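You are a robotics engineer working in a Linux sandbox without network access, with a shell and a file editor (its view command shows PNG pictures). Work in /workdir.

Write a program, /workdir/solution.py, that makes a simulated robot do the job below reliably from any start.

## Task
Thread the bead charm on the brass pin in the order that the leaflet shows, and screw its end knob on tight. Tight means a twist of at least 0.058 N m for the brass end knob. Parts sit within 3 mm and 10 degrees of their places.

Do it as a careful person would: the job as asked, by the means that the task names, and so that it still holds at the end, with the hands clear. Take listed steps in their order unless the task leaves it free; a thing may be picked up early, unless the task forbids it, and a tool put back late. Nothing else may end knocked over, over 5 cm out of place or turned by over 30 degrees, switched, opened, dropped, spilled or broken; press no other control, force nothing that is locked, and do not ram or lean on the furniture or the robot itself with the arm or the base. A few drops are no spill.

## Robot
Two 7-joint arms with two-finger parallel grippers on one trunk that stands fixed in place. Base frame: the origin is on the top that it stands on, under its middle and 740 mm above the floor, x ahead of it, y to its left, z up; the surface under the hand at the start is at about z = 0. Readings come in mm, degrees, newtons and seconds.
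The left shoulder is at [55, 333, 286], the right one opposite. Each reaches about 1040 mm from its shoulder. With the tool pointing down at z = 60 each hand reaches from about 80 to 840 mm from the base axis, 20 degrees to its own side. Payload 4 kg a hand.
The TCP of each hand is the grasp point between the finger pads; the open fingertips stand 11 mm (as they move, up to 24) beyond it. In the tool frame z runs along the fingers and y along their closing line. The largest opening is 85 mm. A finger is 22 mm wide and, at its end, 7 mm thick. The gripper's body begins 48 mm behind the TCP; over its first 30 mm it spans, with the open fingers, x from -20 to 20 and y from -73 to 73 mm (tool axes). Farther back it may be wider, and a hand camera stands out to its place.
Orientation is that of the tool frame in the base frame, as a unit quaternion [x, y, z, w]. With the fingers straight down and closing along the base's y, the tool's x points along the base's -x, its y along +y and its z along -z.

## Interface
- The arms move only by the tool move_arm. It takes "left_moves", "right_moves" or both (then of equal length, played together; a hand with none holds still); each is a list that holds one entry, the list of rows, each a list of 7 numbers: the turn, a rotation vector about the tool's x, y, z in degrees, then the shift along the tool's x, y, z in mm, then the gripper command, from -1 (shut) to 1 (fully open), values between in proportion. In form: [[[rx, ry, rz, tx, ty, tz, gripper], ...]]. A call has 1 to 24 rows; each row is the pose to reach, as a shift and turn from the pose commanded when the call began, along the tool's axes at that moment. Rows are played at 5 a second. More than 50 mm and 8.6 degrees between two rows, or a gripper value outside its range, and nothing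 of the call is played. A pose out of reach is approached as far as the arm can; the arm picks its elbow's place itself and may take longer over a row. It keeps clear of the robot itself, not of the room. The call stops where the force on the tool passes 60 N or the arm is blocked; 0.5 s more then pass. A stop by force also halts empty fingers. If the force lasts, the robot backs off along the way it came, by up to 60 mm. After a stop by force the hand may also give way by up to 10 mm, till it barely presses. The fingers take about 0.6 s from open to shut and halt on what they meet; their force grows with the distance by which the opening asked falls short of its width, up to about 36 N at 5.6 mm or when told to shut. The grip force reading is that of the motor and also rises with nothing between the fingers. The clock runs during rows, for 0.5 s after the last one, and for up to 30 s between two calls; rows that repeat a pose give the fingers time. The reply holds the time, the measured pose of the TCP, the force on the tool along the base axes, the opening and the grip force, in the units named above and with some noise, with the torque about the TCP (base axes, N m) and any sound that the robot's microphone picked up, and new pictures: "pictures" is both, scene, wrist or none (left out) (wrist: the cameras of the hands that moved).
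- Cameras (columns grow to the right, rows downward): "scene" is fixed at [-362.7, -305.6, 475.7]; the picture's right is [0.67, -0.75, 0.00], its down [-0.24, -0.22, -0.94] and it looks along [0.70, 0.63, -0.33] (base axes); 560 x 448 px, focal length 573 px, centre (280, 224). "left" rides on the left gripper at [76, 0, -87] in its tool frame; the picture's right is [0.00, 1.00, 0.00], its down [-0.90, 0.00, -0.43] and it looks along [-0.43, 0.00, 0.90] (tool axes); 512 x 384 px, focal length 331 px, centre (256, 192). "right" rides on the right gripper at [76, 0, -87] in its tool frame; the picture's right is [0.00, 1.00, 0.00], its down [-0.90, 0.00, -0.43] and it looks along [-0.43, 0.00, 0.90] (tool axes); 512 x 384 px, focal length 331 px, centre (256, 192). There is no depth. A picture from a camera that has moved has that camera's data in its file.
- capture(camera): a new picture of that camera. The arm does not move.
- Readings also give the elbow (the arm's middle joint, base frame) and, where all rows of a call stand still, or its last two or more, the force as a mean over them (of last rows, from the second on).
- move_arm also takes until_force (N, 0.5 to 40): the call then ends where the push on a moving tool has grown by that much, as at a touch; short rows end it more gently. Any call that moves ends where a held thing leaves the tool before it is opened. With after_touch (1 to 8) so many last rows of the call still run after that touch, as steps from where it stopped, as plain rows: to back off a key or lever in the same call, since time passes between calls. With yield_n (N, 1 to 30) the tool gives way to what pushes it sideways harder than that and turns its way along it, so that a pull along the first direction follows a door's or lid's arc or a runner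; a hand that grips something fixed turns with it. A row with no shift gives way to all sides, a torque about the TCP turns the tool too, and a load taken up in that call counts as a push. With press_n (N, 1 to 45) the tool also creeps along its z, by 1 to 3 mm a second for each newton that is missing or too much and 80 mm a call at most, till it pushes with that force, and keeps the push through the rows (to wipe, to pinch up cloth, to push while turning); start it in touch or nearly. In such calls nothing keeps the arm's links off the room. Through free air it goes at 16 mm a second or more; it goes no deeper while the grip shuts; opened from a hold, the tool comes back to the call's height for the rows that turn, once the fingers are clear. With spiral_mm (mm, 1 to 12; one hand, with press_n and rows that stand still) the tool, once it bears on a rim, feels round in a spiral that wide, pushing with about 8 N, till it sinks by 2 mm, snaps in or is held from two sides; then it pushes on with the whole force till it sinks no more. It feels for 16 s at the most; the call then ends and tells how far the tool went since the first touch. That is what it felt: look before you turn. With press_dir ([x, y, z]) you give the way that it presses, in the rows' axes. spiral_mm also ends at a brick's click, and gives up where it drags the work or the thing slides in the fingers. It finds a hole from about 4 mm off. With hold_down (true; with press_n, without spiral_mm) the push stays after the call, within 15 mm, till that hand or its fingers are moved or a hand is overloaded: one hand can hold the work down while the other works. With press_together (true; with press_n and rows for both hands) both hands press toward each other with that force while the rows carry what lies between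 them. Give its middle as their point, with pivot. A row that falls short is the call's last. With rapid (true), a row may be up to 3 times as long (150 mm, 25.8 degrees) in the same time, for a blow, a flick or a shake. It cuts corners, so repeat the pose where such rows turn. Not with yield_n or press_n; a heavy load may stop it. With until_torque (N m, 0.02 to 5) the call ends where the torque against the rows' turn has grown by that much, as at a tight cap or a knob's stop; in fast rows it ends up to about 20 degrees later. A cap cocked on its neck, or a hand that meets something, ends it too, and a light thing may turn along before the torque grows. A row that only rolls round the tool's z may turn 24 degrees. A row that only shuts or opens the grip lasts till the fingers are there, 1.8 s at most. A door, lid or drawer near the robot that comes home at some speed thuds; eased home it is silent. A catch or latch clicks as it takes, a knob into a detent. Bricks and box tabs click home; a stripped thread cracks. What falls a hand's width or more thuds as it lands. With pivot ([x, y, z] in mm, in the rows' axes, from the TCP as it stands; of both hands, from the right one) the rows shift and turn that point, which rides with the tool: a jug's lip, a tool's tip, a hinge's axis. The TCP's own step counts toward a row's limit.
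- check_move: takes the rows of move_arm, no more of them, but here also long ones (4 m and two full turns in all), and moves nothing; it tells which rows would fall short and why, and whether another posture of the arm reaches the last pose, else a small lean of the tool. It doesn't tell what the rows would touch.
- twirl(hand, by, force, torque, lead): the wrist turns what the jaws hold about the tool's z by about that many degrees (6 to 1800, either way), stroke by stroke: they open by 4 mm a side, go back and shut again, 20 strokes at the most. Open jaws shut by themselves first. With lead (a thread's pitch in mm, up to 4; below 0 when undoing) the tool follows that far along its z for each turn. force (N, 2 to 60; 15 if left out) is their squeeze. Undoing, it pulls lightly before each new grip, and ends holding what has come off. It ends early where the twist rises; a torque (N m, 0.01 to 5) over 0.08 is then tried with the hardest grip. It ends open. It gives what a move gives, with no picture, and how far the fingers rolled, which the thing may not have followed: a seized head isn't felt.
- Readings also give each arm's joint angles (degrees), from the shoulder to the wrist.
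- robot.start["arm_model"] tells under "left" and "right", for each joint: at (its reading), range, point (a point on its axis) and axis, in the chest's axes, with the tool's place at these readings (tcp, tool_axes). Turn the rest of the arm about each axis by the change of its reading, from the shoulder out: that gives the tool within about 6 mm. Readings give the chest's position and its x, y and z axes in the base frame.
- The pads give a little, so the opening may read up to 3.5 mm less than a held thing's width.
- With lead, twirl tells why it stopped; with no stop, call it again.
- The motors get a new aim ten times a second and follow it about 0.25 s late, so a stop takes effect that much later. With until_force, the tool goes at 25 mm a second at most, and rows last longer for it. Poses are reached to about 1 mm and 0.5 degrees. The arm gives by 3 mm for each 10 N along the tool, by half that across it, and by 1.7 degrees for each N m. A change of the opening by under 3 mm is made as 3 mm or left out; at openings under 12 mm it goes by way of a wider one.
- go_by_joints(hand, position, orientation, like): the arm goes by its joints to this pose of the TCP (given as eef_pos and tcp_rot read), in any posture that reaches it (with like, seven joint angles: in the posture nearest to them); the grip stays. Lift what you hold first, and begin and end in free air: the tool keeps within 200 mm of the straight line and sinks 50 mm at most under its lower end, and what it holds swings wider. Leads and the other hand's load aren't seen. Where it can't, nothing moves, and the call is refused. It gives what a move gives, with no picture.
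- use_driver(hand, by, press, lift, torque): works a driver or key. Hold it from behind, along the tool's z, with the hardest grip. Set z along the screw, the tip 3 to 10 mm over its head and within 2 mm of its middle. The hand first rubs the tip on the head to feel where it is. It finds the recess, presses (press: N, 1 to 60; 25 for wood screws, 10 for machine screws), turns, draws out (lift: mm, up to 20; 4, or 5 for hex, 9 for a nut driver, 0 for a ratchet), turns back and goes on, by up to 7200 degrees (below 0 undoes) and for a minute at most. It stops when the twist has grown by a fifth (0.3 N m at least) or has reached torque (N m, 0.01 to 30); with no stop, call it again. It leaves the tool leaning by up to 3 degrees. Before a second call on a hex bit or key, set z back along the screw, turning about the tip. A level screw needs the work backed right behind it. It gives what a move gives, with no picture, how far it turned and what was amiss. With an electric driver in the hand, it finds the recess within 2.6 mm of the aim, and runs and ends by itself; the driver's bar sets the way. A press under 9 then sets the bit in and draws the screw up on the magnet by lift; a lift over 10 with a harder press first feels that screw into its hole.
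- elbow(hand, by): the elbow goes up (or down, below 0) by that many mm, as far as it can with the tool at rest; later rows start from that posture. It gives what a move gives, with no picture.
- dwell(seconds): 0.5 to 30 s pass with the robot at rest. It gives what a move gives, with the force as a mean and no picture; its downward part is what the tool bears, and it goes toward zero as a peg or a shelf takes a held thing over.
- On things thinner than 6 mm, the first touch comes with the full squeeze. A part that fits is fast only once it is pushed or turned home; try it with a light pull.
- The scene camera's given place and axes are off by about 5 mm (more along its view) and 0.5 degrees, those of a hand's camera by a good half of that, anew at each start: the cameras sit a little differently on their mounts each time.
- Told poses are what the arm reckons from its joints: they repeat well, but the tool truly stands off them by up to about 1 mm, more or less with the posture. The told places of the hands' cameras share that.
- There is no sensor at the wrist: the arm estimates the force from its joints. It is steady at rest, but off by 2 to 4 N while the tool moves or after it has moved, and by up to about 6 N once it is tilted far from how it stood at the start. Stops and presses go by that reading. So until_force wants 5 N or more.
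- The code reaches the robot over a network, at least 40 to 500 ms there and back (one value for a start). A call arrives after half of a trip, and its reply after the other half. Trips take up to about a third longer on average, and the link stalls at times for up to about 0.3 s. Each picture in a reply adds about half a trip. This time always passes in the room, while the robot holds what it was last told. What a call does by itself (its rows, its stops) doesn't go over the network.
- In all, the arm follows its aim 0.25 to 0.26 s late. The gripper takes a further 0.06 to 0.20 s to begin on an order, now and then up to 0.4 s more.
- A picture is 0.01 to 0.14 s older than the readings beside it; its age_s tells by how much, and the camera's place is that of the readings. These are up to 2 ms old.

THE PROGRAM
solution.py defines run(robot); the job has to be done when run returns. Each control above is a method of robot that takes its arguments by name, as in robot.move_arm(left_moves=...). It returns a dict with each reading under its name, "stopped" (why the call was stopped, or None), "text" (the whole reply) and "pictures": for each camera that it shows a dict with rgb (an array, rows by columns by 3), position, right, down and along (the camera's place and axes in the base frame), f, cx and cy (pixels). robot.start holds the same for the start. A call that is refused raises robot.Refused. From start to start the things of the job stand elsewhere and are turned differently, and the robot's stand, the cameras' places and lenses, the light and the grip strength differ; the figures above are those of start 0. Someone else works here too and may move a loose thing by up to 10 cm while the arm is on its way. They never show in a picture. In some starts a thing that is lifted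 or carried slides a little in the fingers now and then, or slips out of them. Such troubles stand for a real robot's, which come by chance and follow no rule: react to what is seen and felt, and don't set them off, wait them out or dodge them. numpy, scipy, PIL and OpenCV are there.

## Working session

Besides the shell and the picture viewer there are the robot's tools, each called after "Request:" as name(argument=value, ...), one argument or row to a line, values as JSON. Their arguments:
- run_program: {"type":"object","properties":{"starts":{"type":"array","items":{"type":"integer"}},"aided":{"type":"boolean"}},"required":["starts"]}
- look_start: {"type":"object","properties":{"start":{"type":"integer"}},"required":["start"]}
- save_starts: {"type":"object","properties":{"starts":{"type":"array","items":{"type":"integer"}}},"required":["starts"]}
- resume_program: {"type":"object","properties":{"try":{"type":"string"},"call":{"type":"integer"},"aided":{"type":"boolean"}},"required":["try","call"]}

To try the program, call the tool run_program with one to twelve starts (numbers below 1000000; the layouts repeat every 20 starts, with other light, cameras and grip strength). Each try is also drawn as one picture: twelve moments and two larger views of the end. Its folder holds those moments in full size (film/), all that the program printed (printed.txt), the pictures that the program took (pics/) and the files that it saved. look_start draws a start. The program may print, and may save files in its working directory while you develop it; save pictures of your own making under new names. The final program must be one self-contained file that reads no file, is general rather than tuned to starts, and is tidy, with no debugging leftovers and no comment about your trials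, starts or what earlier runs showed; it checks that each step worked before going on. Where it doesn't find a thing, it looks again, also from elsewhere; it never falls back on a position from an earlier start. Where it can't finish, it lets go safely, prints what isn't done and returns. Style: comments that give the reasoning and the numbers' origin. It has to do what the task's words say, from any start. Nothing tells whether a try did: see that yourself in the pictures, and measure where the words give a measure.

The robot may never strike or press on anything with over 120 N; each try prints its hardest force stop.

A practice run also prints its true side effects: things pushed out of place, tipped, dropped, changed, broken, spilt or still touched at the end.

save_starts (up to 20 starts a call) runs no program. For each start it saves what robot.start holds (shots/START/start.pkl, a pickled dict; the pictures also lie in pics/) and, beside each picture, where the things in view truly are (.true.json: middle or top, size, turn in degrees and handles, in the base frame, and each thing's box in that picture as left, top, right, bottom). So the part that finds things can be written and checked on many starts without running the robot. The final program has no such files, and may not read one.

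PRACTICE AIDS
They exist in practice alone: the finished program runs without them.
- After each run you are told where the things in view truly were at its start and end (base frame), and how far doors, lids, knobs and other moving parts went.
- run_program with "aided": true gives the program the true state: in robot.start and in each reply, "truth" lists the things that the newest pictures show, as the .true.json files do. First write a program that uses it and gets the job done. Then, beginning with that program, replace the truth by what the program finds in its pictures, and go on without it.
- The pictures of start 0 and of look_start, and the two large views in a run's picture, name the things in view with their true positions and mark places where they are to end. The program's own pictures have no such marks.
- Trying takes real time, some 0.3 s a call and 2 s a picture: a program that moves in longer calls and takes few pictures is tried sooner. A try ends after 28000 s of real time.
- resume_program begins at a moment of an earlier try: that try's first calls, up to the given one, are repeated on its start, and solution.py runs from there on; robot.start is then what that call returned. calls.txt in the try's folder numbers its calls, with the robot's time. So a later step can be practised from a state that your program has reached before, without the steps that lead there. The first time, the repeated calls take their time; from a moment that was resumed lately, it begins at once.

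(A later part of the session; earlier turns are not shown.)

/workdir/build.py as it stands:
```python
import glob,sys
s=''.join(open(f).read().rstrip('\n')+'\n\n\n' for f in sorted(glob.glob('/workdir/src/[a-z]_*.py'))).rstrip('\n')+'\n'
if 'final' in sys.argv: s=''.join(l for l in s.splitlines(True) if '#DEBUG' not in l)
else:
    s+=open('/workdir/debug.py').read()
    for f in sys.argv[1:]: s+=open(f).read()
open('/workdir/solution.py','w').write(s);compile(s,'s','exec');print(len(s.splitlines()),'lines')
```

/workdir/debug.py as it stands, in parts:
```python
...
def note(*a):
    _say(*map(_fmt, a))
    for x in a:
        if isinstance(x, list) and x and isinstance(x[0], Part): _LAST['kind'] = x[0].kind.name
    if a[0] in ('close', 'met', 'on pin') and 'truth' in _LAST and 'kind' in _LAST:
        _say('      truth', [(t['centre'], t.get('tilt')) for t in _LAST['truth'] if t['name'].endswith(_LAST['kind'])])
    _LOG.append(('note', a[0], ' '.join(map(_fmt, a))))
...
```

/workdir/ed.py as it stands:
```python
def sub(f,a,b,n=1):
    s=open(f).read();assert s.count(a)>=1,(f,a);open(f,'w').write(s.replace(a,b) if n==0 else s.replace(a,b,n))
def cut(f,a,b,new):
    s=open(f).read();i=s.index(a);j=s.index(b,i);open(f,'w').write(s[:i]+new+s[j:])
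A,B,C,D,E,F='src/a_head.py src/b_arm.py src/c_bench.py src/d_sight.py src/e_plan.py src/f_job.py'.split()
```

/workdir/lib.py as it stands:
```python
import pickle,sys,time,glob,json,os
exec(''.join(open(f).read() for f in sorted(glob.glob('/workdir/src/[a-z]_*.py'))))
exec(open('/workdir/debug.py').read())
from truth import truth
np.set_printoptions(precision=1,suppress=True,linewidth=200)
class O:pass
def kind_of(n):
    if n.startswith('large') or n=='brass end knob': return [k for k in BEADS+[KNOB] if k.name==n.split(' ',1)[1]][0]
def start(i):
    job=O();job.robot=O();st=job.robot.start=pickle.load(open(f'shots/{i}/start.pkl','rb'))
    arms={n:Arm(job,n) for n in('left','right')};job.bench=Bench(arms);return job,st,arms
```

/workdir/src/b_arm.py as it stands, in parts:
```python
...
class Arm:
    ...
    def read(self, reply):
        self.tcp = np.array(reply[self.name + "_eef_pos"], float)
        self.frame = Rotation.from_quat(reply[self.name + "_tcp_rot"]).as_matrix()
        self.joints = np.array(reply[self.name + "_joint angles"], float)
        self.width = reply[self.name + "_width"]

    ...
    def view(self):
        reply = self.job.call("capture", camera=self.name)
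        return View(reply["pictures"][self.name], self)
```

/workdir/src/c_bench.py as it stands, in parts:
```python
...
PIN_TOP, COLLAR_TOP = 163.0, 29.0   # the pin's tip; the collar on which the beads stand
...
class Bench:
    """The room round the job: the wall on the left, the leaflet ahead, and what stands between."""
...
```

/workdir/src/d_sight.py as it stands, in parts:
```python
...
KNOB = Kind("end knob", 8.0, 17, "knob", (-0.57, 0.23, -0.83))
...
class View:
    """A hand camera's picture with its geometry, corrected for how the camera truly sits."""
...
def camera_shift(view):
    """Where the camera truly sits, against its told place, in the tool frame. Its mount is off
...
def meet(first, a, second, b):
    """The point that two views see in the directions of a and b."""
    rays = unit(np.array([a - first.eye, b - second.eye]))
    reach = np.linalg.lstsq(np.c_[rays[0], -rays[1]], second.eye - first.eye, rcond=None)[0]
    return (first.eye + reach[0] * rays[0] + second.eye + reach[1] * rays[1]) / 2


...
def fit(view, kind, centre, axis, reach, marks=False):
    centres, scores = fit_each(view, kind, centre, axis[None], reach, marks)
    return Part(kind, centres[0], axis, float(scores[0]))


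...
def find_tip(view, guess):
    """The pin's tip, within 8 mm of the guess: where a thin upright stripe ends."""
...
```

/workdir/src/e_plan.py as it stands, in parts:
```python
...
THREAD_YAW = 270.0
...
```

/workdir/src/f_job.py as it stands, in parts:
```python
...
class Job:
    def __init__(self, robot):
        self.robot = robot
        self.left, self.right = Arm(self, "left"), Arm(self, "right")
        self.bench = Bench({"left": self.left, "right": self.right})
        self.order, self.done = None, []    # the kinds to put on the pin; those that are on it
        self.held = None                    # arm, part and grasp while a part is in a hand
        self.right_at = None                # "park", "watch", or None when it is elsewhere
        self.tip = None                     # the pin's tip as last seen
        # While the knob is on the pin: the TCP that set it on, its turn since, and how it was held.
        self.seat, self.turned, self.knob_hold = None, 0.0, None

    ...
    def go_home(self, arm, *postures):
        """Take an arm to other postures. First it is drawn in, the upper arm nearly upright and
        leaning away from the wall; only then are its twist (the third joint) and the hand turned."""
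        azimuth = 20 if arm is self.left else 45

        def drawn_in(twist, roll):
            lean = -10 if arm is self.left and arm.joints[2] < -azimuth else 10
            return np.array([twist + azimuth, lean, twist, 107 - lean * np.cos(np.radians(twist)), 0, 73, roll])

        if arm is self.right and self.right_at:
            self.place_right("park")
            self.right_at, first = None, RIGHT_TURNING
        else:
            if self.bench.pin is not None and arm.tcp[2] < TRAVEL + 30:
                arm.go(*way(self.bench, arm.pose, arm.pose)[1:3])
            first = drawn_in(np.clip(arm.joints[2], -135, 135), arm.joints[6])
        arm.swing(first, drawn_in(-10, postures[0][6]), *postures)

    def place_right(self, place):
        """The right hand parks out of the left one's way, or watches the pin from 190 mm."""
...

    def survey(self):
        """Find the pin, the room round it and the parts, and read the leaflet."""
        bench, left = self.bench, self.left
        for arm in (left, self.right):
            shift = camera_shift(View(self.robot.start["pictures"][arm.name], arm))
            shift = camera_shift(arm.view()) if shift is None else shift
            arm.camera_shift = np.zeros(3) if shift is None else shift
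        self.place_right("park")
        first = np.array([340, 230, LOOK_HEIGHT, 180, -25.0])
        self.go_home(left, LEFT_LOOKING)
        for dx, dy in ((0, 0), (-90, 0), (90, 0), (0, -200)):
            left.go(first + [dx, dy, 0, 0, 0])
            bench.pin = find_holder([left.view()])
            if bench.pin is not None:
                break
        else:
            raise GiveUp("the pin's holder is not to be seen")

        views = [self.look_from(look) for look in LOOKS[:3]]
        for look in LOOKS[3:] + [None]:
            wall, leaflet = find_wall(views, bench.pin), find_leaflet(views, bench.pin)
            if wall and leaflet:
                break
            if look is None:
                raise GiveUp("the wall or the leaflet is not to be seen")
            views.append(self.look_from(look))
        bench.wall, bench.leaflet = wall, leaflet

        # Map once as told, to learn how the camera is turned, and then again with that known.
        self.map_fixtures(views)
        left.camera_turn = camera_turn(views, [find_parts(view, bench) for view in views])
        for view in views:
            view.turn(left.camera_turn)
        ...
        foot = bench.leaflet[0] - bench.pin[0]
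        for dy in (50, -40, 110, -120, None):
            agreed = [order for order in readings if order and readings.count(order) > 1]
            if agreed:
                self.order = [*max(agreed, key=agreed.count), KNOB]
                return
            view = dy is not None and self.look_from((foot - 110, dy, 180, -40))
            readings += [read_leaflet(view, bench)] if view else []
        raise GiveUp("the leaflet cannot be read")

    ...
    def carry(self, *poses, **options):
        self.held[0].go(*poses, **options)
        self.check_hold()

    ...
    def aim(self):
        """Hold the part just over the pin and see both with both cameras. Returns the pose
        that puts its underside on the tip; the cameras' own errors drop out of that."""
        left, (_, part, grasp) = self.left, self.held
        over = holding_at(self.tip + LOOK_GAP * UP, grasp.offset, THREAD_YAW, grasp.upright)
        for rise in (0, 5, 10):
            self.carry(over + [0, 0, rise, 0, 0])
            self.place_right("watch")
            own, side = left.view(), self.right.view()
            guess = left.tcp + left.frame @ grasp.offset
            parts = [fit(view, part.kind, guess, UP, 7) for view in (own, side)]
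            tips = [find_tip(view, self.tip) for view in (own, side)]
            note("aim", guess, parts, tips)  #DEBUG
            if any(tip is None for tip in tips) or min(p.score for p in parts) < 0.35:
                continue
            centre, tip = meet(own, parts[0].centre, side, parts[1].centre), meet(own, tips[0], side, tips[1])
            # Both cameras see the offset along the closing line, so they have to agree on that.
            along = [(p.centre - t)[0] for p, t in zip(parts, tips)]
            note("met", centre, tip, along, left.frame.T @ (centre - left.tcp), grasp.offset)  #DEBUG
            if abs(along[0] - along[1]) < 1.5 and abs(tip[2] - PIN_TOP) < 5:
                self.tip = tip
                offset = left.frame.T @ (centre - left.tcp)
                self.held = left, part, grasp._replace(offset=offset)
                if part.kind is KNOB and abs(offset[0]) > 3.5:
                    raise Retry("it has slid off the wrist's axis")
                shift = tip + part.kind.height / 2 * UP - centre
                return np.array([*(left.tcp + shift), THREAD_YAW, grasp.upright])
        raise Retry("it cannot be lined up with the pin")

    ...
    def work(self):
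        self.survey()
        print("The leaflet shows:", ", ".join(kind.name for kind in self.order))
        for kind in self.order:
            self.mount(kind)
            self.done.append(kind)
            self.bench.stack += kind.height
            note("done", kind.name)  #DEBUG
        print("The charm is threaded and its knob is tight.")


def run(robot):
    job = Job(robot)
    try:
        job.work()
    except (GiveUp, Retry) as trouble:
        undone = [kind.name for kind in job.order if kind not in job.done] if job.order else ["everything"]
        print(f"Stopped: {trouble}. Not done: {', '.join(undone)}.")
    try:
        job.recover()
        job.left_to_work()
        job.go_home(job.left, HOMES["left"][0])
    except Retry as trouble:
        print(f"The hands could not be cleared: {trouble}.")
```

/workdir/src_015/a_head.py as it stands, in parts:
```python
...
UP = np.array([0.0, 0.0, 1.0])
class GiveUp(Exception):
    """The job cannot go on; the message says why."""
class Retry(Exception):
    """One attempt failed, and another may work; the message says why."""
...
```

```bash
cd /workdir && for r in 015_start24:walnut 018_start20:end 019_start25:obsidian 020_start27:end 013_start9:walnut 021_start33:walnut; do echo == $r; grep -B2 -A4 -E "aim .*<${r#*:}" runs/${r%:*}/notes.txt | cut -c1-240; done
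```

```text
== 015_start24:walnut
[235] #106 view 18 left
[235] #107 view 19 right
[235] aim [271.3  181.35 190.4 ] [<walnut [272.8 181.9 190. ]  s=0.64> <walnut [271.8 181.1 189.6]  s=0.73>] [[275.81 187.51 159.4 ] [270.95 181.73 162.3 ]]
[235] met [272.31 181.47 189.48] [273.25 187.69 159.95] [-3.02 0.87] [ 0.12  1.01 17.92] [ 0.  0. 17.]
[235]       truth [([271.0, 183.0, 190.0], 2)]
[236] #109 view 20 left
[236] #110 view 21 right
[236] aim [271.9  182.55 195.8 ] [<walnut [273.6 182.8 195.7]  s=0.64> <walnut [272.4 182.3 194.9]  s=0.73>] [[271.69 181.96 162.45] [270.69 181.82 162.53]]
[236] met [273.02 182.21 194.89] [271.19 181.95 162.47] [1.89 1.74] [-0.34  1.12 17.91] [ 0.  0. 17.]
[236]       truth [([272.0, 183.0, 195.0], 2)]
[242] fed [270.07 182.24 189.38 270.     0.  ] [270.3  182.   178.2  270.16   0.08] 11.18
[247] #118 view 22 right
== 018_start20:end
[741] #69 view 14 left
[741] #70 view 15 right
[741] aim [321.62 185.87 191.7 ] [<end [321.7 186.  191.6]  s=0.65> <end [320.  185.8 191.8]  s=0.59>] [[324.75 184.16 164.04] [318.53 185.48 162.31]]
[741] met [320.86 186.02 191.69] [321.75 183.4  163.2 ] [-3.02 1.48] [ 0.14 -0.76 17.51] [ 0.   0.  17.5]
[741]       truth [([322.0, 188.0, 192.0], 89)]
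[743] #72 view 16 left
[743] #73 view 17 right
[743] aim [323.02 185.87 195.9 ] [<end [323.  186.1 195.7]  s=0.61> <end [321.6 185.7 195.6]  s=0.58>] [[320.7  182.86 164.74] [318.53 185.39 162.08]]
[743] met [322.3  185.91 195.54] [319.75 182.03 163.46] [2.31 3.06] [ 0.03 -0.73 17.86] [ 0.   0.  17.5]
[743]       truth [([323.0, 188.0, 196.0], 89)]
[747] #75 move_arm: stopped in row 5 (left hand): the force on the tool changed by as much as was asked; the commanded pose now li [320.7, 182.0, 188.5] 17.6
[747] fed [320.45 181.91 189.81 270.     0.  ] [320.7  182.   188.5  269.84   0.32] 1.31
[748] #77 view 18 left
[748] #78 view 19 right
[748] aim [318.97 182.14 191.05] [<end [320.2 181.3 191.6]  s=0.63> <end [319.6 182.2 191.2]  s=0.57>] [[320.5  181.92 163.52] [318.5  182.02 163.69]]
[748] met [319.94 181.22 191.46] [319.51 181.94 163.72] [-0.34 1.13] [-0.88  0.24 17.44] [ 0.03 -0.73 17.86]
[748]       truth [([320.0, 184.0, 192.0], 89)]
[753] #81 move_arm: stopped in row 5 (left hand): the force on the tool changed by as much as was asked; the commanded pose now li [319.7, 182.7, 188.3] 17.6
[753] fed [319.27 182.72 189.66 270.     0.  ] [319.7  182.7  188.3  270.49   0.32] 1.36
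[754] #83 view 20 left
[754] #84 view 21 right
[754] aim [318.96 182.74 192.06] [<end [319.3 183.  191.9]  s=0.62> <end [317.2 182.5 191.8]  s=0.57>] [[320.75 182.27 163.53] [318.76 181.88 163.72]]
[754] met [318.29 182.7  191.68] [319.74 182.21 163.58] [-1.41 -1.52] [-0.93 -0.44 17.81] [-0.88  0.24 17.44]
[754]       truth [([319.0, 186.0, 192.0], 90)]
[760] #88 move_arm: stopped in row 6 (left hand): the force on the tool changed by as much as was asked; the commanded pose now li [321.1, 183.4, 188.3] 17.6
[760] fed [320.16 183.01 189.9  270.     0.  ] [321.1  183.4  188.3  269.84   0.16] 1.60
--
[1233] #236 view 60 left
[1233] #237 view 61 right
[1233] aim [319.63 181.68 191.3 ] [<end [319.8 182.3 190.8]  s=0.62> <end [319.1 182.3 193.9]  s=0.66>] [[320.75 182.32 163.52] [319.25 182.17 163.59]]
[1233] met [319.38 184.08 193.39] [319.99 182.26 163.54] [-0.94 -0.14] [ 2.41 -0.25 15.41] [ 0.   0.  17.5]
[1233]       truth [([319.0, 184.0, 192.0], 155)]
[1239] #241 move_arm: stopped in row 5 (left hand): the force on the tool changed by as much as was asked; the commanded pose now li [321.5, 179.8, 188.7] 16.0
[1239] fed [320.32 179.87 187.46 270.     0.  ] [321.5  179.8  188.7  270.     0.16] -1.24
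[1240] #243 view 62 left
[1240] #244 view 63 right
[1240] aim [318.43 181.75 191.69] [<end [318.9 182.2 191.4]  s=0.60> <end [317.9 181.8 192.2]  s=0.64>] [[320.75 182.17 163.6 ] [319.   182.17 163.55]]
[1240] met [318.35 182.57 191.96] [319.88 182.08 163.59] [-1.84 -1.13] [ 3.23 -0.33 15.14] [ 2.41 -0.25 15.41]
[1240]       truth [([318.0, 182.0, 190.0], 156)]
[1246] #248 move_arm: stopped in row 5 (left hand): the force on the tool changed by as much as was asked; the commanded pose now li [320.5, 177.9, 188.6] 16.0
[1246] fed [320.13 178.81 187.23 270.     0.  ] [320.5  177.9  188.6  270.16   0.  ] -1.37
[1246] #250 view 64 left
[1246] #251 view 65 right
[1246] aim [319.42 182.63 191.86] [<end [320.3 182.8 191.7]  s=0.58> <end [318.8 182.3 191. ]  s=0.65>] [[320.88 182.19 163.53] [319.13 182.02 163.6 ]]
[1246] met [319.57 182.17 191.  ] [320.01 182.11 163.55] [-0.60 -0.29] [ 2.77 -0.17 16.  ] [ 3.23 -0.33 15.14]
[1246]       truth [([320.0, 182.0, 190.0], 156)]
[1250] #253 move_arm: stopped in row 4 (left hand): the force on the tool changed by as much as was asked; the commanded pose now li [320.8, 179.4, 188.6] 16.0
[1250] fed [320.23 179.34 188.05 270.     0.  ] [320.8 179.4 188.6 269.6   0.4] -0.55
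--
[1285] #272 view 67 left
[1285] #273 view 68 right
[1285] aim [319.43 181.58 192.3 ] [<end [319.8 180.9 192.8]  s=0.60> <end [318.4 182.  194.4]  s=0.67>] [[321.01 182.22 163.48] [318.76 182.02 163.55]]
[1285] met [319.13 182.08 194.41] [319.88 182.13 163.5 ] [-1.17 -0.34] [ 0.51 -0.3  15.39] [ 0.   0.  17.5]
[1285]       truth [([319.0, 182.0, 193.0], 153)]
[1290] #276 move_arm: stopped in row 5 (left hand): the force on the tool changed by as much as was asked; the commanded pose now li [321.2, 181.6, 188.9] 15.7
[1290] fed [320.25 181.64 187.39 270.     0.  ] [321.2  181.6  188.9  269.68  -0.  ] -1.51
[1291] #278 view 69 left
[1291] #279 view 70 right
[1291] aim [319.39 182.09 191.41] [<end [320.1 182.4 191.2]  s=0.58> <end [318.7 182.1 191.5]  s=0.65>] [[320.63 182.24 163.43] [318.64 182.03 163.5 ]]
[1291] met [319.38 182.48 191.38] [319.63 182.15 163.44] [-0.56 0.09] [ 0.9  -0.32 15.42] [ 0.51 -0.3  15.39]
[1291]       truth [([319.0, 182.0, 190.0], 153)]
[1297] #283 move_arm: stopped in row 4 (left hand): the force on the tool changed by as much as was asked; the commanded pose now li [320.8, 180.7, 188.8] 15.7
[1297] fed [319.95 181.17 187.36 270.     0.  ] [320.8  180.7  188.8  270.08  -0.  ] -1.44
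[1298] #285 view 71 left
[1298] #286 view 72 right
[1298] aim [319.34 183.   191.58] [<end [319.9 182.2 192.1]  s=0.58> <end [317.8 183.1 192.4]  s=0.66>] [[320.88 182.04 163.5 ] [318.88 182.09 163.44]]
[1298] met [318.89 182.39 192.51] [319.89 181.95 163.5 ] [-0.96 -1.08] [ 0.29 -0.77 14.49] [ 0.9  -0.32 15.42]
[1298]       truth [([319.0, 182.0, 191.0], 152)]
[1303] #290 move_arm: stopped in row 5 (left hand): the force on the tool changed by as much as was asked; the commanded pose now li [321.6, 181.8, 187.7] 15.7
[1303] fed [320.7  181.65 186.48 270.     0.  ] [321.6  181.8  187.7  270.16   0.16] -1.22
--
[1339] #309 view 74 left
[1339] #310 view 75 right
[1339] aim [320.43 181.23 191.8 ] [<end [320.8 180.8 192.1]  s=0.61> <end [318.5 181.6 193.8]  s=0.67>] [[320.65 182.26 163.31] [318.89 181.96 163.73]]
[1339] met [319.64 181.77 193.71] [319.75 182.32 163.57] [0.18 -0.43] [ 0.54 -0.79 15.59] [ 0.   0.  17.5]
[1339]       truth [([320.0, 181.0, 192.0], 150)]
[1344] #314 move_arm: stopped in row 5 (left hand): the force on the tool changed by as much as was asked; the commanded pose now li [321.1, 182.1, 189.1] 15.7
[1344] fed [320.61 181.84 187.66 270.     0.  ] [321.1  182.1  189.1  269.92   0.24] -1.44
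[1345] #316 view 76 left
[1345] #317 view 77 right
[1345] aim [318.97 182.56 191.4 ] [<end [320.4 182.4 191.5]  s=0.59> <end [319.  182.6 191.5]  s=0.68>] [[321.   182.2  163.63] [318.76 182.23 163.57]]
[1345] met [319.71 182.35 191.56] [319.89 182.09 163.62] [-0.57 0.20] [ 0.33 -0.06 15.44] [ 0.54 -0.79 15.59]
[1345]       truth [([320.0, 182.0, 190.0], 150)]
[1349] #319 move_arm: stopped in row 4 (left hand): the force on the tool changed by as much as was asked; the commanded pose now li [320.3, 181.7, 189.0] 15.7
[1349] fed [319.88 181.74 187.56 270.     0.  ] [320.3 181.7 189.  270.   -0. ] -1.44
[1350] #321 view 78 left
[1350] #322 view 79 right
[1350] aim [319.81 183.02 191.16] [<end [320.  188.4 187.4]  s=0.57> <end [318.5 182.9 191.1]  s=0.67>] [[320.64 182.19 163.56] [318.89 182.01 163.62]]
[1350] met [318.92 189.5  189.3 ] [319.77 182.11 163.57] [-0.68 -0.43] [ 6.8  -0.93 17.35] [ 0.33 -0.06 15.44]
[1350]       truth [([319.0, 182.0, 190.0], 150)]
[1350] RETRY end knob it has slid off the wrist's axis
[1354] release [212.93 -90.8   26.85 270.     0.  ]
--
[1384] #340 view 81 left
[1384] #341 view 82 right
[1384] aim [320.35 182.7  191.9 ] [<end [320.6 182.8 191.8]  s=0.61> <end [319.  183.  193.7]  s=0.67>] [[320.76 181.98 163.63] [318.76 182.12 163.8 ]]
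[1384] met [319.73 183.85 193.46] [319.77 182.01 163.84] [-0.20 0.19] [ 1.15 -0.63 15.95] [ 0.   0.  17.5]
[1384]       truth [([320.0, 183.0, 192.0], 153)]
[1389] #345 move_arm: stopped in row 5 (left hand): the force on the tool changed by as much as was asked; the commanded pose now li [320.5, 181.0, 189.5] 15.7
[1389] fed [320.44 180.86 188.28 270.     0.  ] [320.5  181.   189.5  270.     0.16] -1.22
[1390] #347 view 83 left
[1390] #348 view 84 right
[1390] aim [319.4  182.82 191.26] [<end [320.2 182.8 191.2]  s=0.59> <end [319.  183.  192.1]  s=0.66>] [[320.77 182.11 163.77] [318.77 181.93 163.84]]
[1390] met [319.59 183.31 192.01] [319.77 182.02 163.79] [-0.59 0.25] [ 1.63 -0.44 15.19] [ 1.15 -0.63 15.95]
[1390]       truth [([320.0, 183.0, 190.0], 153)]
[1396] #352 move_arm: stopped in row 4 (left hand): the force on the tool changed by as much as was asked; the commanded pose now li [321.1, 180.6, 189.5] 15.7
[1396] fed [320.28 180.41 187.48 270.     0.  ] [321.1  180.6  189.5  270.     0.08] -2.02
[1397] #354 view 85 left
[1397] #355 view 86 right
[1397] aim [319.26 182.59 192.01] [<end [319.4 183.  191.7]  s=0.56> <end [318.4 182.3 191.3]  s=0.66>] [[320.52 182.13 163.73] [318.78 181.94 163.79]]
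[1397] met [318.87 182.53 191.18] [319.65 182.06 163.74] [-1.16 -0.39] [ 1.58 -0.83 16.01] [ 1.63 -0.44 15.19]
[1397]       truth [([319.0, 182.0, 189.0], 153)]
[1402] #359 move_arm: stopped in row 5 (left hand): the force on the tool changed by as much as was asked; the commanded pose now li [321.3, 179.5, 189.3] 15.7
[1402] fed [320.48 180.53 188.26 270.     0.  ] [321.3  179.5  189.3  269.68  -0.24] -1.04
--
[1438] #378 view 88 left
[1438] #379 view 89 right
[1438] aim [319.35 181.4  192.  ] [<end [319.4 181.2 192.2]  s=0.60> <end [318.2 181.8 194. ]  s=0.67>] [[320.9  182.39 163.55] [318.9  181.99 163.74]]
[1438] met [318.8  182.33 193.87] [319.89 182.32 163.61] [-1.45 -0.69] [ 0.92 -0.54 15.63] [ 0.   0.  17.5]
[1438]       truth [([319.0, 181.0, 192.0], 154)]
[1444] #383 move_arm: stopped in row 5 (left hand): the force on the tool changed by as much as was asked; the commanded pose now li [320.9, 181.4, 189.1] 15.7
[1444] fed [320.38 181.39 187.74 270.     0.  ] [320.9  181.4  189.1  269.84  -0.08] -1.36
[1445] #385 view 90 left
[1445] #386 view 91 right
[1445] aim [319.07 182.14 191.67] [<end [320.  182.  191.8]  s=0.58> <end [318.5 182.2 191.9]  s=0.66>] [[320.89 182.   163.79] [318.89 182.24 163.61]]
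[1445] met [319.28 182.01 191.91] [319.91 181.89 163.75] [-0.85 -0.39] [ 0.79 -0.34 15.39] [ 0.92 -0.54 15.63]
[1445]       truth [([319.0, 182.0, 190.0], 154)]
[1451] #390 move_arm: stopped in row 5 (left hand): the force on the tool changed by as much as was asked; the commanded pose now li [320.6, 181.1, 189.0] 15.7
[1451] fed [320.23 181.08 187.64 270.     0.  ] [320.6  181.1  189.   269.84  -0.08] -1.36
[1452] #392 view 92 left
[1452] #393 view 93 right
[1452] aim [319.18 181.81 192.11] [<end [319.5 181.7 192.2]  s=0.59> <end [318.1 181.6 191.8]  s=0.65>] [[320.41 182.22 163.56] [318.66 181.78 163.75]]
[1452] met [318.81 181.43 191.86] [319.52 182.15 163.6 ] [-0.93 -0.54] [ 0.4  -0.71 15.64] [ 0.79 -0.34 15.39]
[1452]       truth [([319.0, 181.0, 190.0], 154)]
[1455] #395 move_arm: stopped in row 4 (left hand): the force on the tool changed by as much as was asked; the commanded pose now li [320.8, 181.4, 189.1] 15.7
[1455] fed [320.21 181.72 187.73 270.     0.  ] [320.8  181.4  189.1  270.16  -0.24] -1.37
--
[1490] #414 view 95 left
[1490] #415 view 96 right
[1490] aim [320.55 182.2  191.6 ] [<end [320.4 182.  191.7]  s=0.61> <end [319.4 182.8 194.1]  s=0.68>] [[321.02 182.23 163.53] [319.02 182.1  163.6 ]]
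[1490] met [319.88 183.59 193.89] [320.02 182.16 163.57] [-0.57 0.34] [ 1.37 -0.68 15.2 ] [ 0.   0.  17.5]
[1490]       truth [([320.0, 183.0, 192.0], 152)]
[1495] #419 move_arm: stopped in row 4 (left hand): the force on the tool changed by as much as was asked; the commanded pose now li [321.4, 180.8, 188.8] 15.7
[1495] fed [320.75 180.87 187.27 270.     0.  ] [321.4  180.8  188.8  270.16   0.32] -1.53
[1496] #421 view 97 left
[1496] #422 view 98 right
[1496] aim [318.28 182.19 192.1 ] [<end [319.6 182.3 192. ]  s=0.57> <end [318.1 182.  191.6]  s=0.66>] [[321.02 182.07 163.62] [319.03 182.08 163.57]]
[1496] met [318.86 181.89 191.64] [320.03 181.97 163.61] [-1.39 -0.96] [ 1.07 -0.1  15.67] [ 1.37 -0.68 15.2 ]
[1496]       truth [([319.0, 182.0, 190.0], 153)]
[1501] #425 move_arm: stopped in row 5 (left hand): the force on the tool changed by as much as was asked; the commanded pose now li [321.3, 180.3, 188.9] 15.7
[1501] fed [320.07 180.88 187.78 270.     0.  ] [321.3  180.3  188.9  270.08  -0.16] -1.12
[1502] #427 view 99 left
[1502] #428 view 100 right
[1502] aim [318.66 182.29 191.74] [<end [319.1 182.4 191.6]  s=0.58> <end [317.5 182.1 191.5]  s=0.66>] [[320.79 181.88 163.68] [318.79 181.87 163.61]]
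[1502] met [318.31 182.19 191.41] [319.79 181.78 163.66] [-1.64 -1.31] [ 0.96 -0.45 15.99] [ 1.07 -0.1  15.67]
[1502]       truth [([318.0, 182.0, 190.0], 153)]
[1506] #430 move_arm: stopped in row 5 (left hand): the force on the tool changed by as much as was asked; the commanded pose now li [321.0, 180.8, 189.1] 15.7
[1506] fed [320.18 180.79 188.15 270.     0.  ] [321.   180.8  189.1  270.08   0.16] -0.95
== 019_start25:obsidian
[337] #170 view 30 left
[337] #171 view 31 right
[337] aim [320.3 384.2 190.9] [<obsidian [320.6 383.7 191.3]  s=0.76> <obsidian [319.9 384.1 190.6]  s=0.79>] [[326.06 389.7  159.32] [320.04 384.01 162.71]]
[337] met [320.3  383.27 190.82] [322.79 390.06 160.48] [-5.46 -0.10] [-0.93 -0.   18.58] [ 0.   0.  18.5]
[337]       truth [([320.0, 383.0, 191.0], 1)]
[338] #173 view 32 left
[338] #174 view 33 right
[338] aim [320.07 384.12 196.1 ] [<obsidian [320.6 383.6 196.5]  s=0.77> <obsidian [319.8 384.  195.8]  s=0.79>] [[320.78 383.25 163.11] [319.79 383.99 162.71]]
[338] met [320.23 383.17 196.01] [320.32 383.16 163.02] [-0.22 0.05] [-0.95  0.16 18.59] [ 0.   0.  18.5]
[338]       truth [([320.0, 383.0, 196.0], 0)]
[342] fed [320.29 384.18 189.11 270.     0.  ] [320.7  384.1  176.8  270.08   0.16] 12.31
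[345] #180 view 34 right
== 020_start27:end
[420] #189 view 37 left
[420] #190 view 38 right
[420] aim [320.6 182.2 190.1] [<end [321.5 181.5 190.6]  s=0.74> <end [320.1 181.8 188.7]  s=0.75>] [[324.77 182.9  161.58] [319.48 182.17 162.4 ]]
[420] met [320.82 180.3  189.08] [322.11 183.01 162.06] [-3.29 0.60] [-1.9   0.2  18.52] [ 0.   0.  17.5]
[420]       truth [([321.0, 181.0, 190.0], 1)]
[421] #192 view 39 left
[421] #193 view 40 right
[421] aim [320.6  182.25 195.8 ] [<end [321.1 181.5 196.4]  s=0.74> <end [319.6 181.8 193.9]  s=0.75>] [[320.72 181.76 162.33] [319.49 182.07 162.16]]
[421] met [320.38 179.87 194.33] [320.12 181.7  162.3 ] [0.37 0.13] [-2.37 -0.21 18.99] [ 0.   0.  17.5]
[421]       truth [([320.0, 181.0, 195.0], 0)]
[427] #197 move_arm: stopped in row 6 (left hand): the force on the tool changed by as much as was asked; the commanded pose now li [320.0, 184.5, 186.9] 16.0
[427] fed [320.34 184.23 189.76 270.     0.  ] [320.   184.5  186.9  270.16  -0.08] 2.86
== 013_start9:walnut
== 021_start33:walnut
[273] #124 view 27 left
[273] #125 view 28 right
[273] aim [320.5  233.62 191.47] [<walnut [320.1 234.4 189.5]  s=0.55> <walnut [321.9 233.9 192.2]  s=0.67>] [[319.73 233.57 163.29] [320.97 233.77 163.05]]
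[273] met [320.86 238.64 191.11] [320.36 233.47 163.19] [0.42 0.93] [10.08  0.36 16.49] [ 5.76  0.   19.06]
[273]       truth [([321.0, 236.0, 192.0], 0)]
[280] fed [319.99 234.63 191.48 270.    35.  ] [319.4  234.9  180.   270.36  35.33] 11.48
[286] #133 view 29 rightgrep: runs/013_start9/notes.txt: No such file or directory
```

```bash
cd /workdir && python3 - <<'E'
from ed import *
cut(F,'''        for rise in (0, 5, 10):
''','''        raise Retry("it cannot be lined up with the pin")''','''        for rise in (0, 5, 10, 3):
            self.carry(over + [0, 0, rise, 0, 0])
            self.place_right("watch")
            own, side = left.view(), self.right.view()
            tips = [find_tip(view, self.tip) for view in (own, side)]
            if any(tip is None for tip in tips):
                continue
            # Along the closing line (x) the cameras differ, but always by the same amount. Where
            # they depart from that, one of them has taken something else for the tip.
            usual, skew = np.median(self.skews), tips[1][0] - tips[0][0]
            self.skews.append(skew)
            # From the side a shaded part's flanks merge with the pads, so that view gives its height only.
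            guess = left.tcp + left.frame @ grasp.offset
            near = fit(own, part.kind, guess, UP, (3, 7))
            far = fit(side, part.kind, np.array([near.centre[0] + skew, *guess[1:]]), UP, (0, 7))
            centre, tip = meet(own, near.centre, side, far.centre), meet(own, tips[0], side, tips[1])
            note("aim", guess, [near, far], tips)  #DEBUG
            note("met", centre, tip, skew, usual, left.frame.T @ (centre - left.tcp), grasp.offset)  #DEBUG
            if abs(skew - usual) < 1.5 and abs(tip[2] - PIN_TOP) < 5 and min(near.score, far.score) > 0.3:
                self.tip = tip
                offset = left.frame.T @ (centre - left.tcp)
                self.held = left, part, grasp._replace(offset=offset)
                if part.kind is KNOB and abs(offset[0]) > 3.5:
                    raise Retry("it has slid off the wrist's axis")
                shift = tip + part.kind.height / 2 * UP - centre
                return np.array([*(left.tcp + shift), THREAD_YAW, grasp.upright])
''')
sub(F,'''        self.tip = None                     # the pin's tip as last seen
''','''        self.tip = None                     # the pin's tip as last seen
        self.skews = [0.0]                  # by how much the two hand cameras have differed on it
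''')
E
cat dead.py; python3 dead.py 6
```

```text
from ptest import *
import lib
def best(job,part):
    g=find_grasps(job.bench,job.left,part,False,[]);return max(g,key=lambda g:g.room) if g else None
if __name__=='__main__':
  job=setup(6);b=job.bench;b.parts={};b.stack=141;kind=BEADS[int(sys.argv[1])] if sys.argv[1]!='7' else KNOB
  for dy in range(0,-72,-4):
    row=''
    for dx in range(0,64,4):
        c=np.array([*(b.pin+[dx,dy]),0.]);c[2]=b.support(c)+kind.height/2
        inside=any(top>b.support(c) and beside(o,c)<kind.radius-0.6 for o,top in b.solids()) or np.hypot(dx,dy)<20
        if inside: row+='   #';continue
        p=Part(kind,c,UP,1);g=best(job,p)
        row+='   X' if g is None else f'{min(9,b.hand_room(g.pose[None],g.opening,p)[0]):4.0f}'
    print(f'{dy:4}',row,flush=True)
   0    #   #   #   #   #   1   4   #   X  -2   2   6   9   9   9   9
  -4    #   #   #   #   #   1   4   #   X  -2   2   6   9   9   9   9
  -8    #   #   #   #   #   2   4   #   X  -2   2   6   9   9   9   9
 -12    #   #   #   #   0   3   4   #   X  -2   2   6   9   9   9   9
 -16    #   #   #   0   1   4   6   #   X  -1   2   6   9   9   9   9
 -20    1   1   2   3   4   5   9   #   X  -1   2   6   9   9   9   9
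 -24    4   4   4   4   6   9   9   #  -1   1   3   7   9   9   9   9
 -28    6   6   6   7   9   9   9   #  -1   1   4   8   9   9   9   9
 -32    9   9   9   9   9   9   9   #  -1   1   5   9   9   9   9   9
 -36    #   #   #   #   #   #   #   #   3   4   5   9   9   9   9   9
 -40    #   #   #   #   #   #   #   #   3   7   8   9   9   9   9   9
 -44   -0  -0  -0   0   2   4   6   #   5   7   9   9   9   9   9   9
 -48    4   4   4   4   5   6   7   #   6   7   9   9   9   9   9   9
 -52    #   #   #   #   #   #   #   #   5   7   7   7   8   8   9   9
 -56    #   #   #   #   #   #   #   #   6   6   6   6   7   8   9   9
 -60    5   5   5   5   5   6   7   7   7   7   7   7   7   8   9   9
 -64    7   7   7   7   7   7   7   7   7   7   7   7   7   8   9   9
 -68    6   6   6   6   6   6   6   6   6   6   6   6   6   8   8   9
```

```bash
cd /workdir && python3 - <<'E'
from ed import *
cut(F,'''    def survey(self):
''','''        self.place_right("park")
        first = np.array''','''    def calibrate(self):
        """Learn how each hand camera sits on its mount, while the fingers are still wide open."""
        for arm in (self.left, self.right):
            shift = camera_shift(View(self.robot.start["pictures"][arm.name], arm))
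            shift = camera_shift(arm.view()) if shift is None else shift
            arm.camera_shift = np.zeros(3) if shift is None else shift

    def survey(self):
        """Find the pin, the room round it and the parts, and read the leaflet."""
        bench, left = Bench(self.bench.arms), self.left
        self.bench, left.camera_turn = bench, np.zeros(3)
''')
sub(F,'''            raise GiveUp("the pin's holder is not to be seen")''','''            raise Retry("the pin's holder is not to be seen")''')
sub(F,'''                raise GiveUp("the wall or the leaflet is not to be seen")''','''                raise Retry("the wall or the leaflet is not to be seen")''')
sub(F,'''        raise GiveUp("the leaflet cannot be read")''','''        raise Retry("the leaflet cannot be read")''')
sub(F,'''        self.survey()
        print("The leaflet shows:"''','''        self.calibrate()
        for _ in range(3):
            try:
                self.survey()
                break
            except Retry as trouble:
                print(f"survey: {trouble}")
        else:
            raise GiveUp("the job's place could not be made out")
        print("The leaflet shows:"''')
sub(F,'''    except (GiveUp, Retry) as trouble:''','''    except GiveUp as trouble:''')
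E
cat xres.py x3.py; python3 build.py xres.py x3.py
```

```text
def resumed(robot, n_done, pin, right_at="watch"):
    job = Job(robot); job.left.yaw = 270; job.right.yaw = -78; job.right_at = right_at
    job.bench.pin = np.array(pin, float)
    job.left.go(raised(job.left.pose), opening=85, wait=3)
    robot.start["pictures"] = {n: robot.capture(camera=n)["pictures"][n] for n in ("left", "right")}
    job.done = BEADS[:n_done]; job.bench.stack += sum(k.height for k in job.done)
    job.survey()
    return job
def run(robot):
    try:
        job = resumed(robot, 7, (320, 183))
        job.mount(KNOB)
        job.recover(); job.left_to_work(); job.go_home(job.left, HOMES["left"][0])
    finally:
        dump()
1507 lines
```

```bash
cd /workdir && python3 - <<'E'
s=open('xres.py').read()
s=s.replace("""    job.survey()
""","""    stack = job.bench.stack; init = Bench.__init__
    def patched(self, arms): init(self, arms); self.stack = stack
    Bench.__init__ = patched
    job.calibrate(); job.survey()
""")
open('xres.py','w').write(s)
E
python3 build.py xres.py x3.py
```

```text
1510 lines
```

Request:
resume_program(
  try="017_start20",
  call=220,
  aided=true,
)

```text
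start 20: the program crashed; ended at 540 s after 3 calls; force stops 0; side effects: none; picture: runs/022_start20/film.png
truly, at the start (base frame, mm): large turquoise bead middle [187.0, 131.0, 8.0], turned 49.0 degrees; large china bead middle [322.0, 401.0, 10.0], turned 69.0 degrees; large agate bead middle [473.0, 78.0, 11.0], turned 89.0 degrees; large walnut bead middle [264.0, 217.0, 9.0], turned 175.0 degrees; large jade bead middle [260.0, 174.0, 10.0], turned 163.0 degrees; large amber bead middle [193.0, 242.0, 9.0], turned -79.0 degrees; large obsidian bead middle [220.0, 369.0, 7.0], turned -82.0 degrees; brass end knob middle [472.0, 113.0, 8.0], turned 148.0 degrees; large glass bead middle [278.0, 292.0, 21.0], turned -90.0 degrees; brass bead pin middle [320.0, 183.0, 86.0], turned -90.0 degrees; bead board middle [330.0, 318.0, 8.0], turned -90.0 degrees; large amethyst bead middle [382.0, 344.0, 19.0], turned -90.0 degrees; large quartz bead middle [278.0, 74.0, 21.0], turned -90.0 degrees; bead board middle [330.0, 48.0, 8.0], turned -90.0 degrees; leaflet middle [613.0, 144.0, 133.0], turned -93.0 degrees; bobbin spindle middle [315.0, -186.0, 47.0], turned -90.0 degrees
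truly, at the end (base frame, mm): large turquoise bead middle [320.0, 183.0, 37.0], turned -128.0 degrees; large china bead middle [320.0, 183.0, 55.0], turned -122.0 degrees; large agate bead middle [320.0, 183.0, 75.0], turned 88.0 degrees; large walnut bead middle [320.0, 183.0, 95.0], turned 48.0 degrees; large jade bead middle [320.0, 183.0, 113.0], turned 24.0 degrees; large amber bead middle [320.0, 183.0, 132.0], turned 1.0 degrees; large obsidian bead middle [320.0, 183.0, 149.0], turned 38.0 degrees; brass end knob middle [273.0, -132.0, 9.0], turned -163.0 degrees; large quartz bead middle [278.0, 74.0, 21.0], turned -90.0 degrees; bead board middle [330.0, 48.0, 8.0], turned -90.0 degrees; brass bead pin middle [320.0, 183.0, 86.0], turned -90.0 degrees; large glass bead middle [278.0, 292.0, 21.0], turned -90.0 degrees; bead board middle [330.0, 318.0, 8.0], turned -90.0 degrees; large amethyst bead middle [382.0, 344.0, 19.0], turned -90.0 degrees; bobbin spindle middle [315.0, -186.0, 47.0], turned -90.0 degrees; axle thumb nut middle [258.0, -184.0, 19.0], turned -90.0 degrees
Traceback (most recent call last):
  File "solution.py", line 1506, in run
    job = resumed(robot, 7, (320, 183))
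  File "solution.py", line 1502, in resumed
    job.calibrate(); job.survey()
                     ~~~~~~~~~~^^
  File "solution.py", line 1046, in survey
    self.place_right("park")
    ~~~~~~~~~~~~~~~~^^^^^^^^
  File "solution.py", line 1008, in place_right
    eye = np.append(self.bench.pin + [10, -190], 240)
                    ~~~~~~~~~~~~~~~^~~~~~~~~~~~
TypeError: unsupported operand type(s) for +: 'NoneType' and 'list'
```

```bash
cd /workdir && sed -i 's/job.calibrate(); job.survey()/job.calibrate(); job.place_right("park"); job.survey()/' xres.py && python3 build.py xres.py x3.py
```

```text
1510 lines
```

Request:
resume_program(
  try="017_start20",
  call=220,
  aided=true,
)

```text
start 20: the program ran to its end; ended at 1420 s after 285 calls; force stops 0; side effects: none; picture: runs/023_start20/film.png
truly, at the start (base frame, mm): large turquoise bead middle [187.0, 131.0, 8.0], turned 49.0 degrees; large china bead middle [322.0, 401.0, 10.0], turned 69.0 degrees; large agate bead middle [473.0, 78.0, 11.0], turned 89.0 degrees; large walnut bead middle [264.0, 217.0, 9.0], turned 175.0 degrees; large jade bead middle [260.0, 174.0, 10.0], turned 163.0 degrees; large amber bead middle [193.0, 242.0, 9.0], turned -79.0 degrees; large obsidian bead middle [220.0, 369.0, 7.0], turned -82.0 degrees; brass end knob middle [472.0, 113.0, 8.0], turned 148.0 degrees; large glass bead middle [278.0, 292.0, 21.0], turned -90.0 degrees; brass bead pin middle [320.0, 183.0, 86.0], turned -90.0 degrees; bead board middle [330.0, 318.0, 8.0], turned -90.0 degrees; large amethyst bead middle [382.0, 344.0, 19.0], turned -90.0 degrees; large quartz bead middle [278.0, 74.0, 21.0], turned -90.0 degrees; bead board middle [330.0, 48.0, 8.0],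 turned -90.0 degrees; leaflet middle [613.0, 144.0, 133.0], turned -93.0 degrees; bobbin spindle middle [315.0, -186.0, 47.0], turned -90.0 degrees
truly, at the end (base frame, mm): large turquoise bead middle [320.0, 183.0, 37.0], turned -129.0 degrees; large china bead middle [320.0, 183.0, 55.0], turned -122.0 degrees; large agate bead middle [320.0, 183.0, 76.0], turned 87.0 degrees; large walnut bead middle [320.0, 183.0, 95.0], turned 47.0 degrees; large jade bead middle [320.0, 183.0, 114.0], turned 23.0 degrees; large amber bead middle [320.0, 183.0, 132.0], turned 0.0 degrees; large obsidian bead middle [320.0, 183.0, 149.0], turned 36.0 degrees; brass end knob middle [320.0, 183.0, 165.0], turned -160.0 degrees; leaflet middle [613.0, 144.0, 133.0], turned -93.0 degrees; brass bead pin middle [320.0, 183.0, 86.0], turned -90.0 degrees; large amethyst bead middle [382.0, 344.0, 19.0], turned -90.0 degrees; bead board middle [330.0, 318.0, 8.0], turned -90.0 degrees; large glass bead middle [278.0, 292.0, 21.0], turned -90.0 degrees; spooler parts board middle [355.0, -232.0, 12.0], turned -90.0 degrees; large quartz bead middle [278.0, 74.0, 21.0], turned -90.0 degrees; bead board middle [330.0, 48.0, 8.0], turned -90.0 degrees
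end knob: the left arm did not get through: stopped in row 5 (left hand): the held thing left the tool; the commanded pose is now the measured one
```

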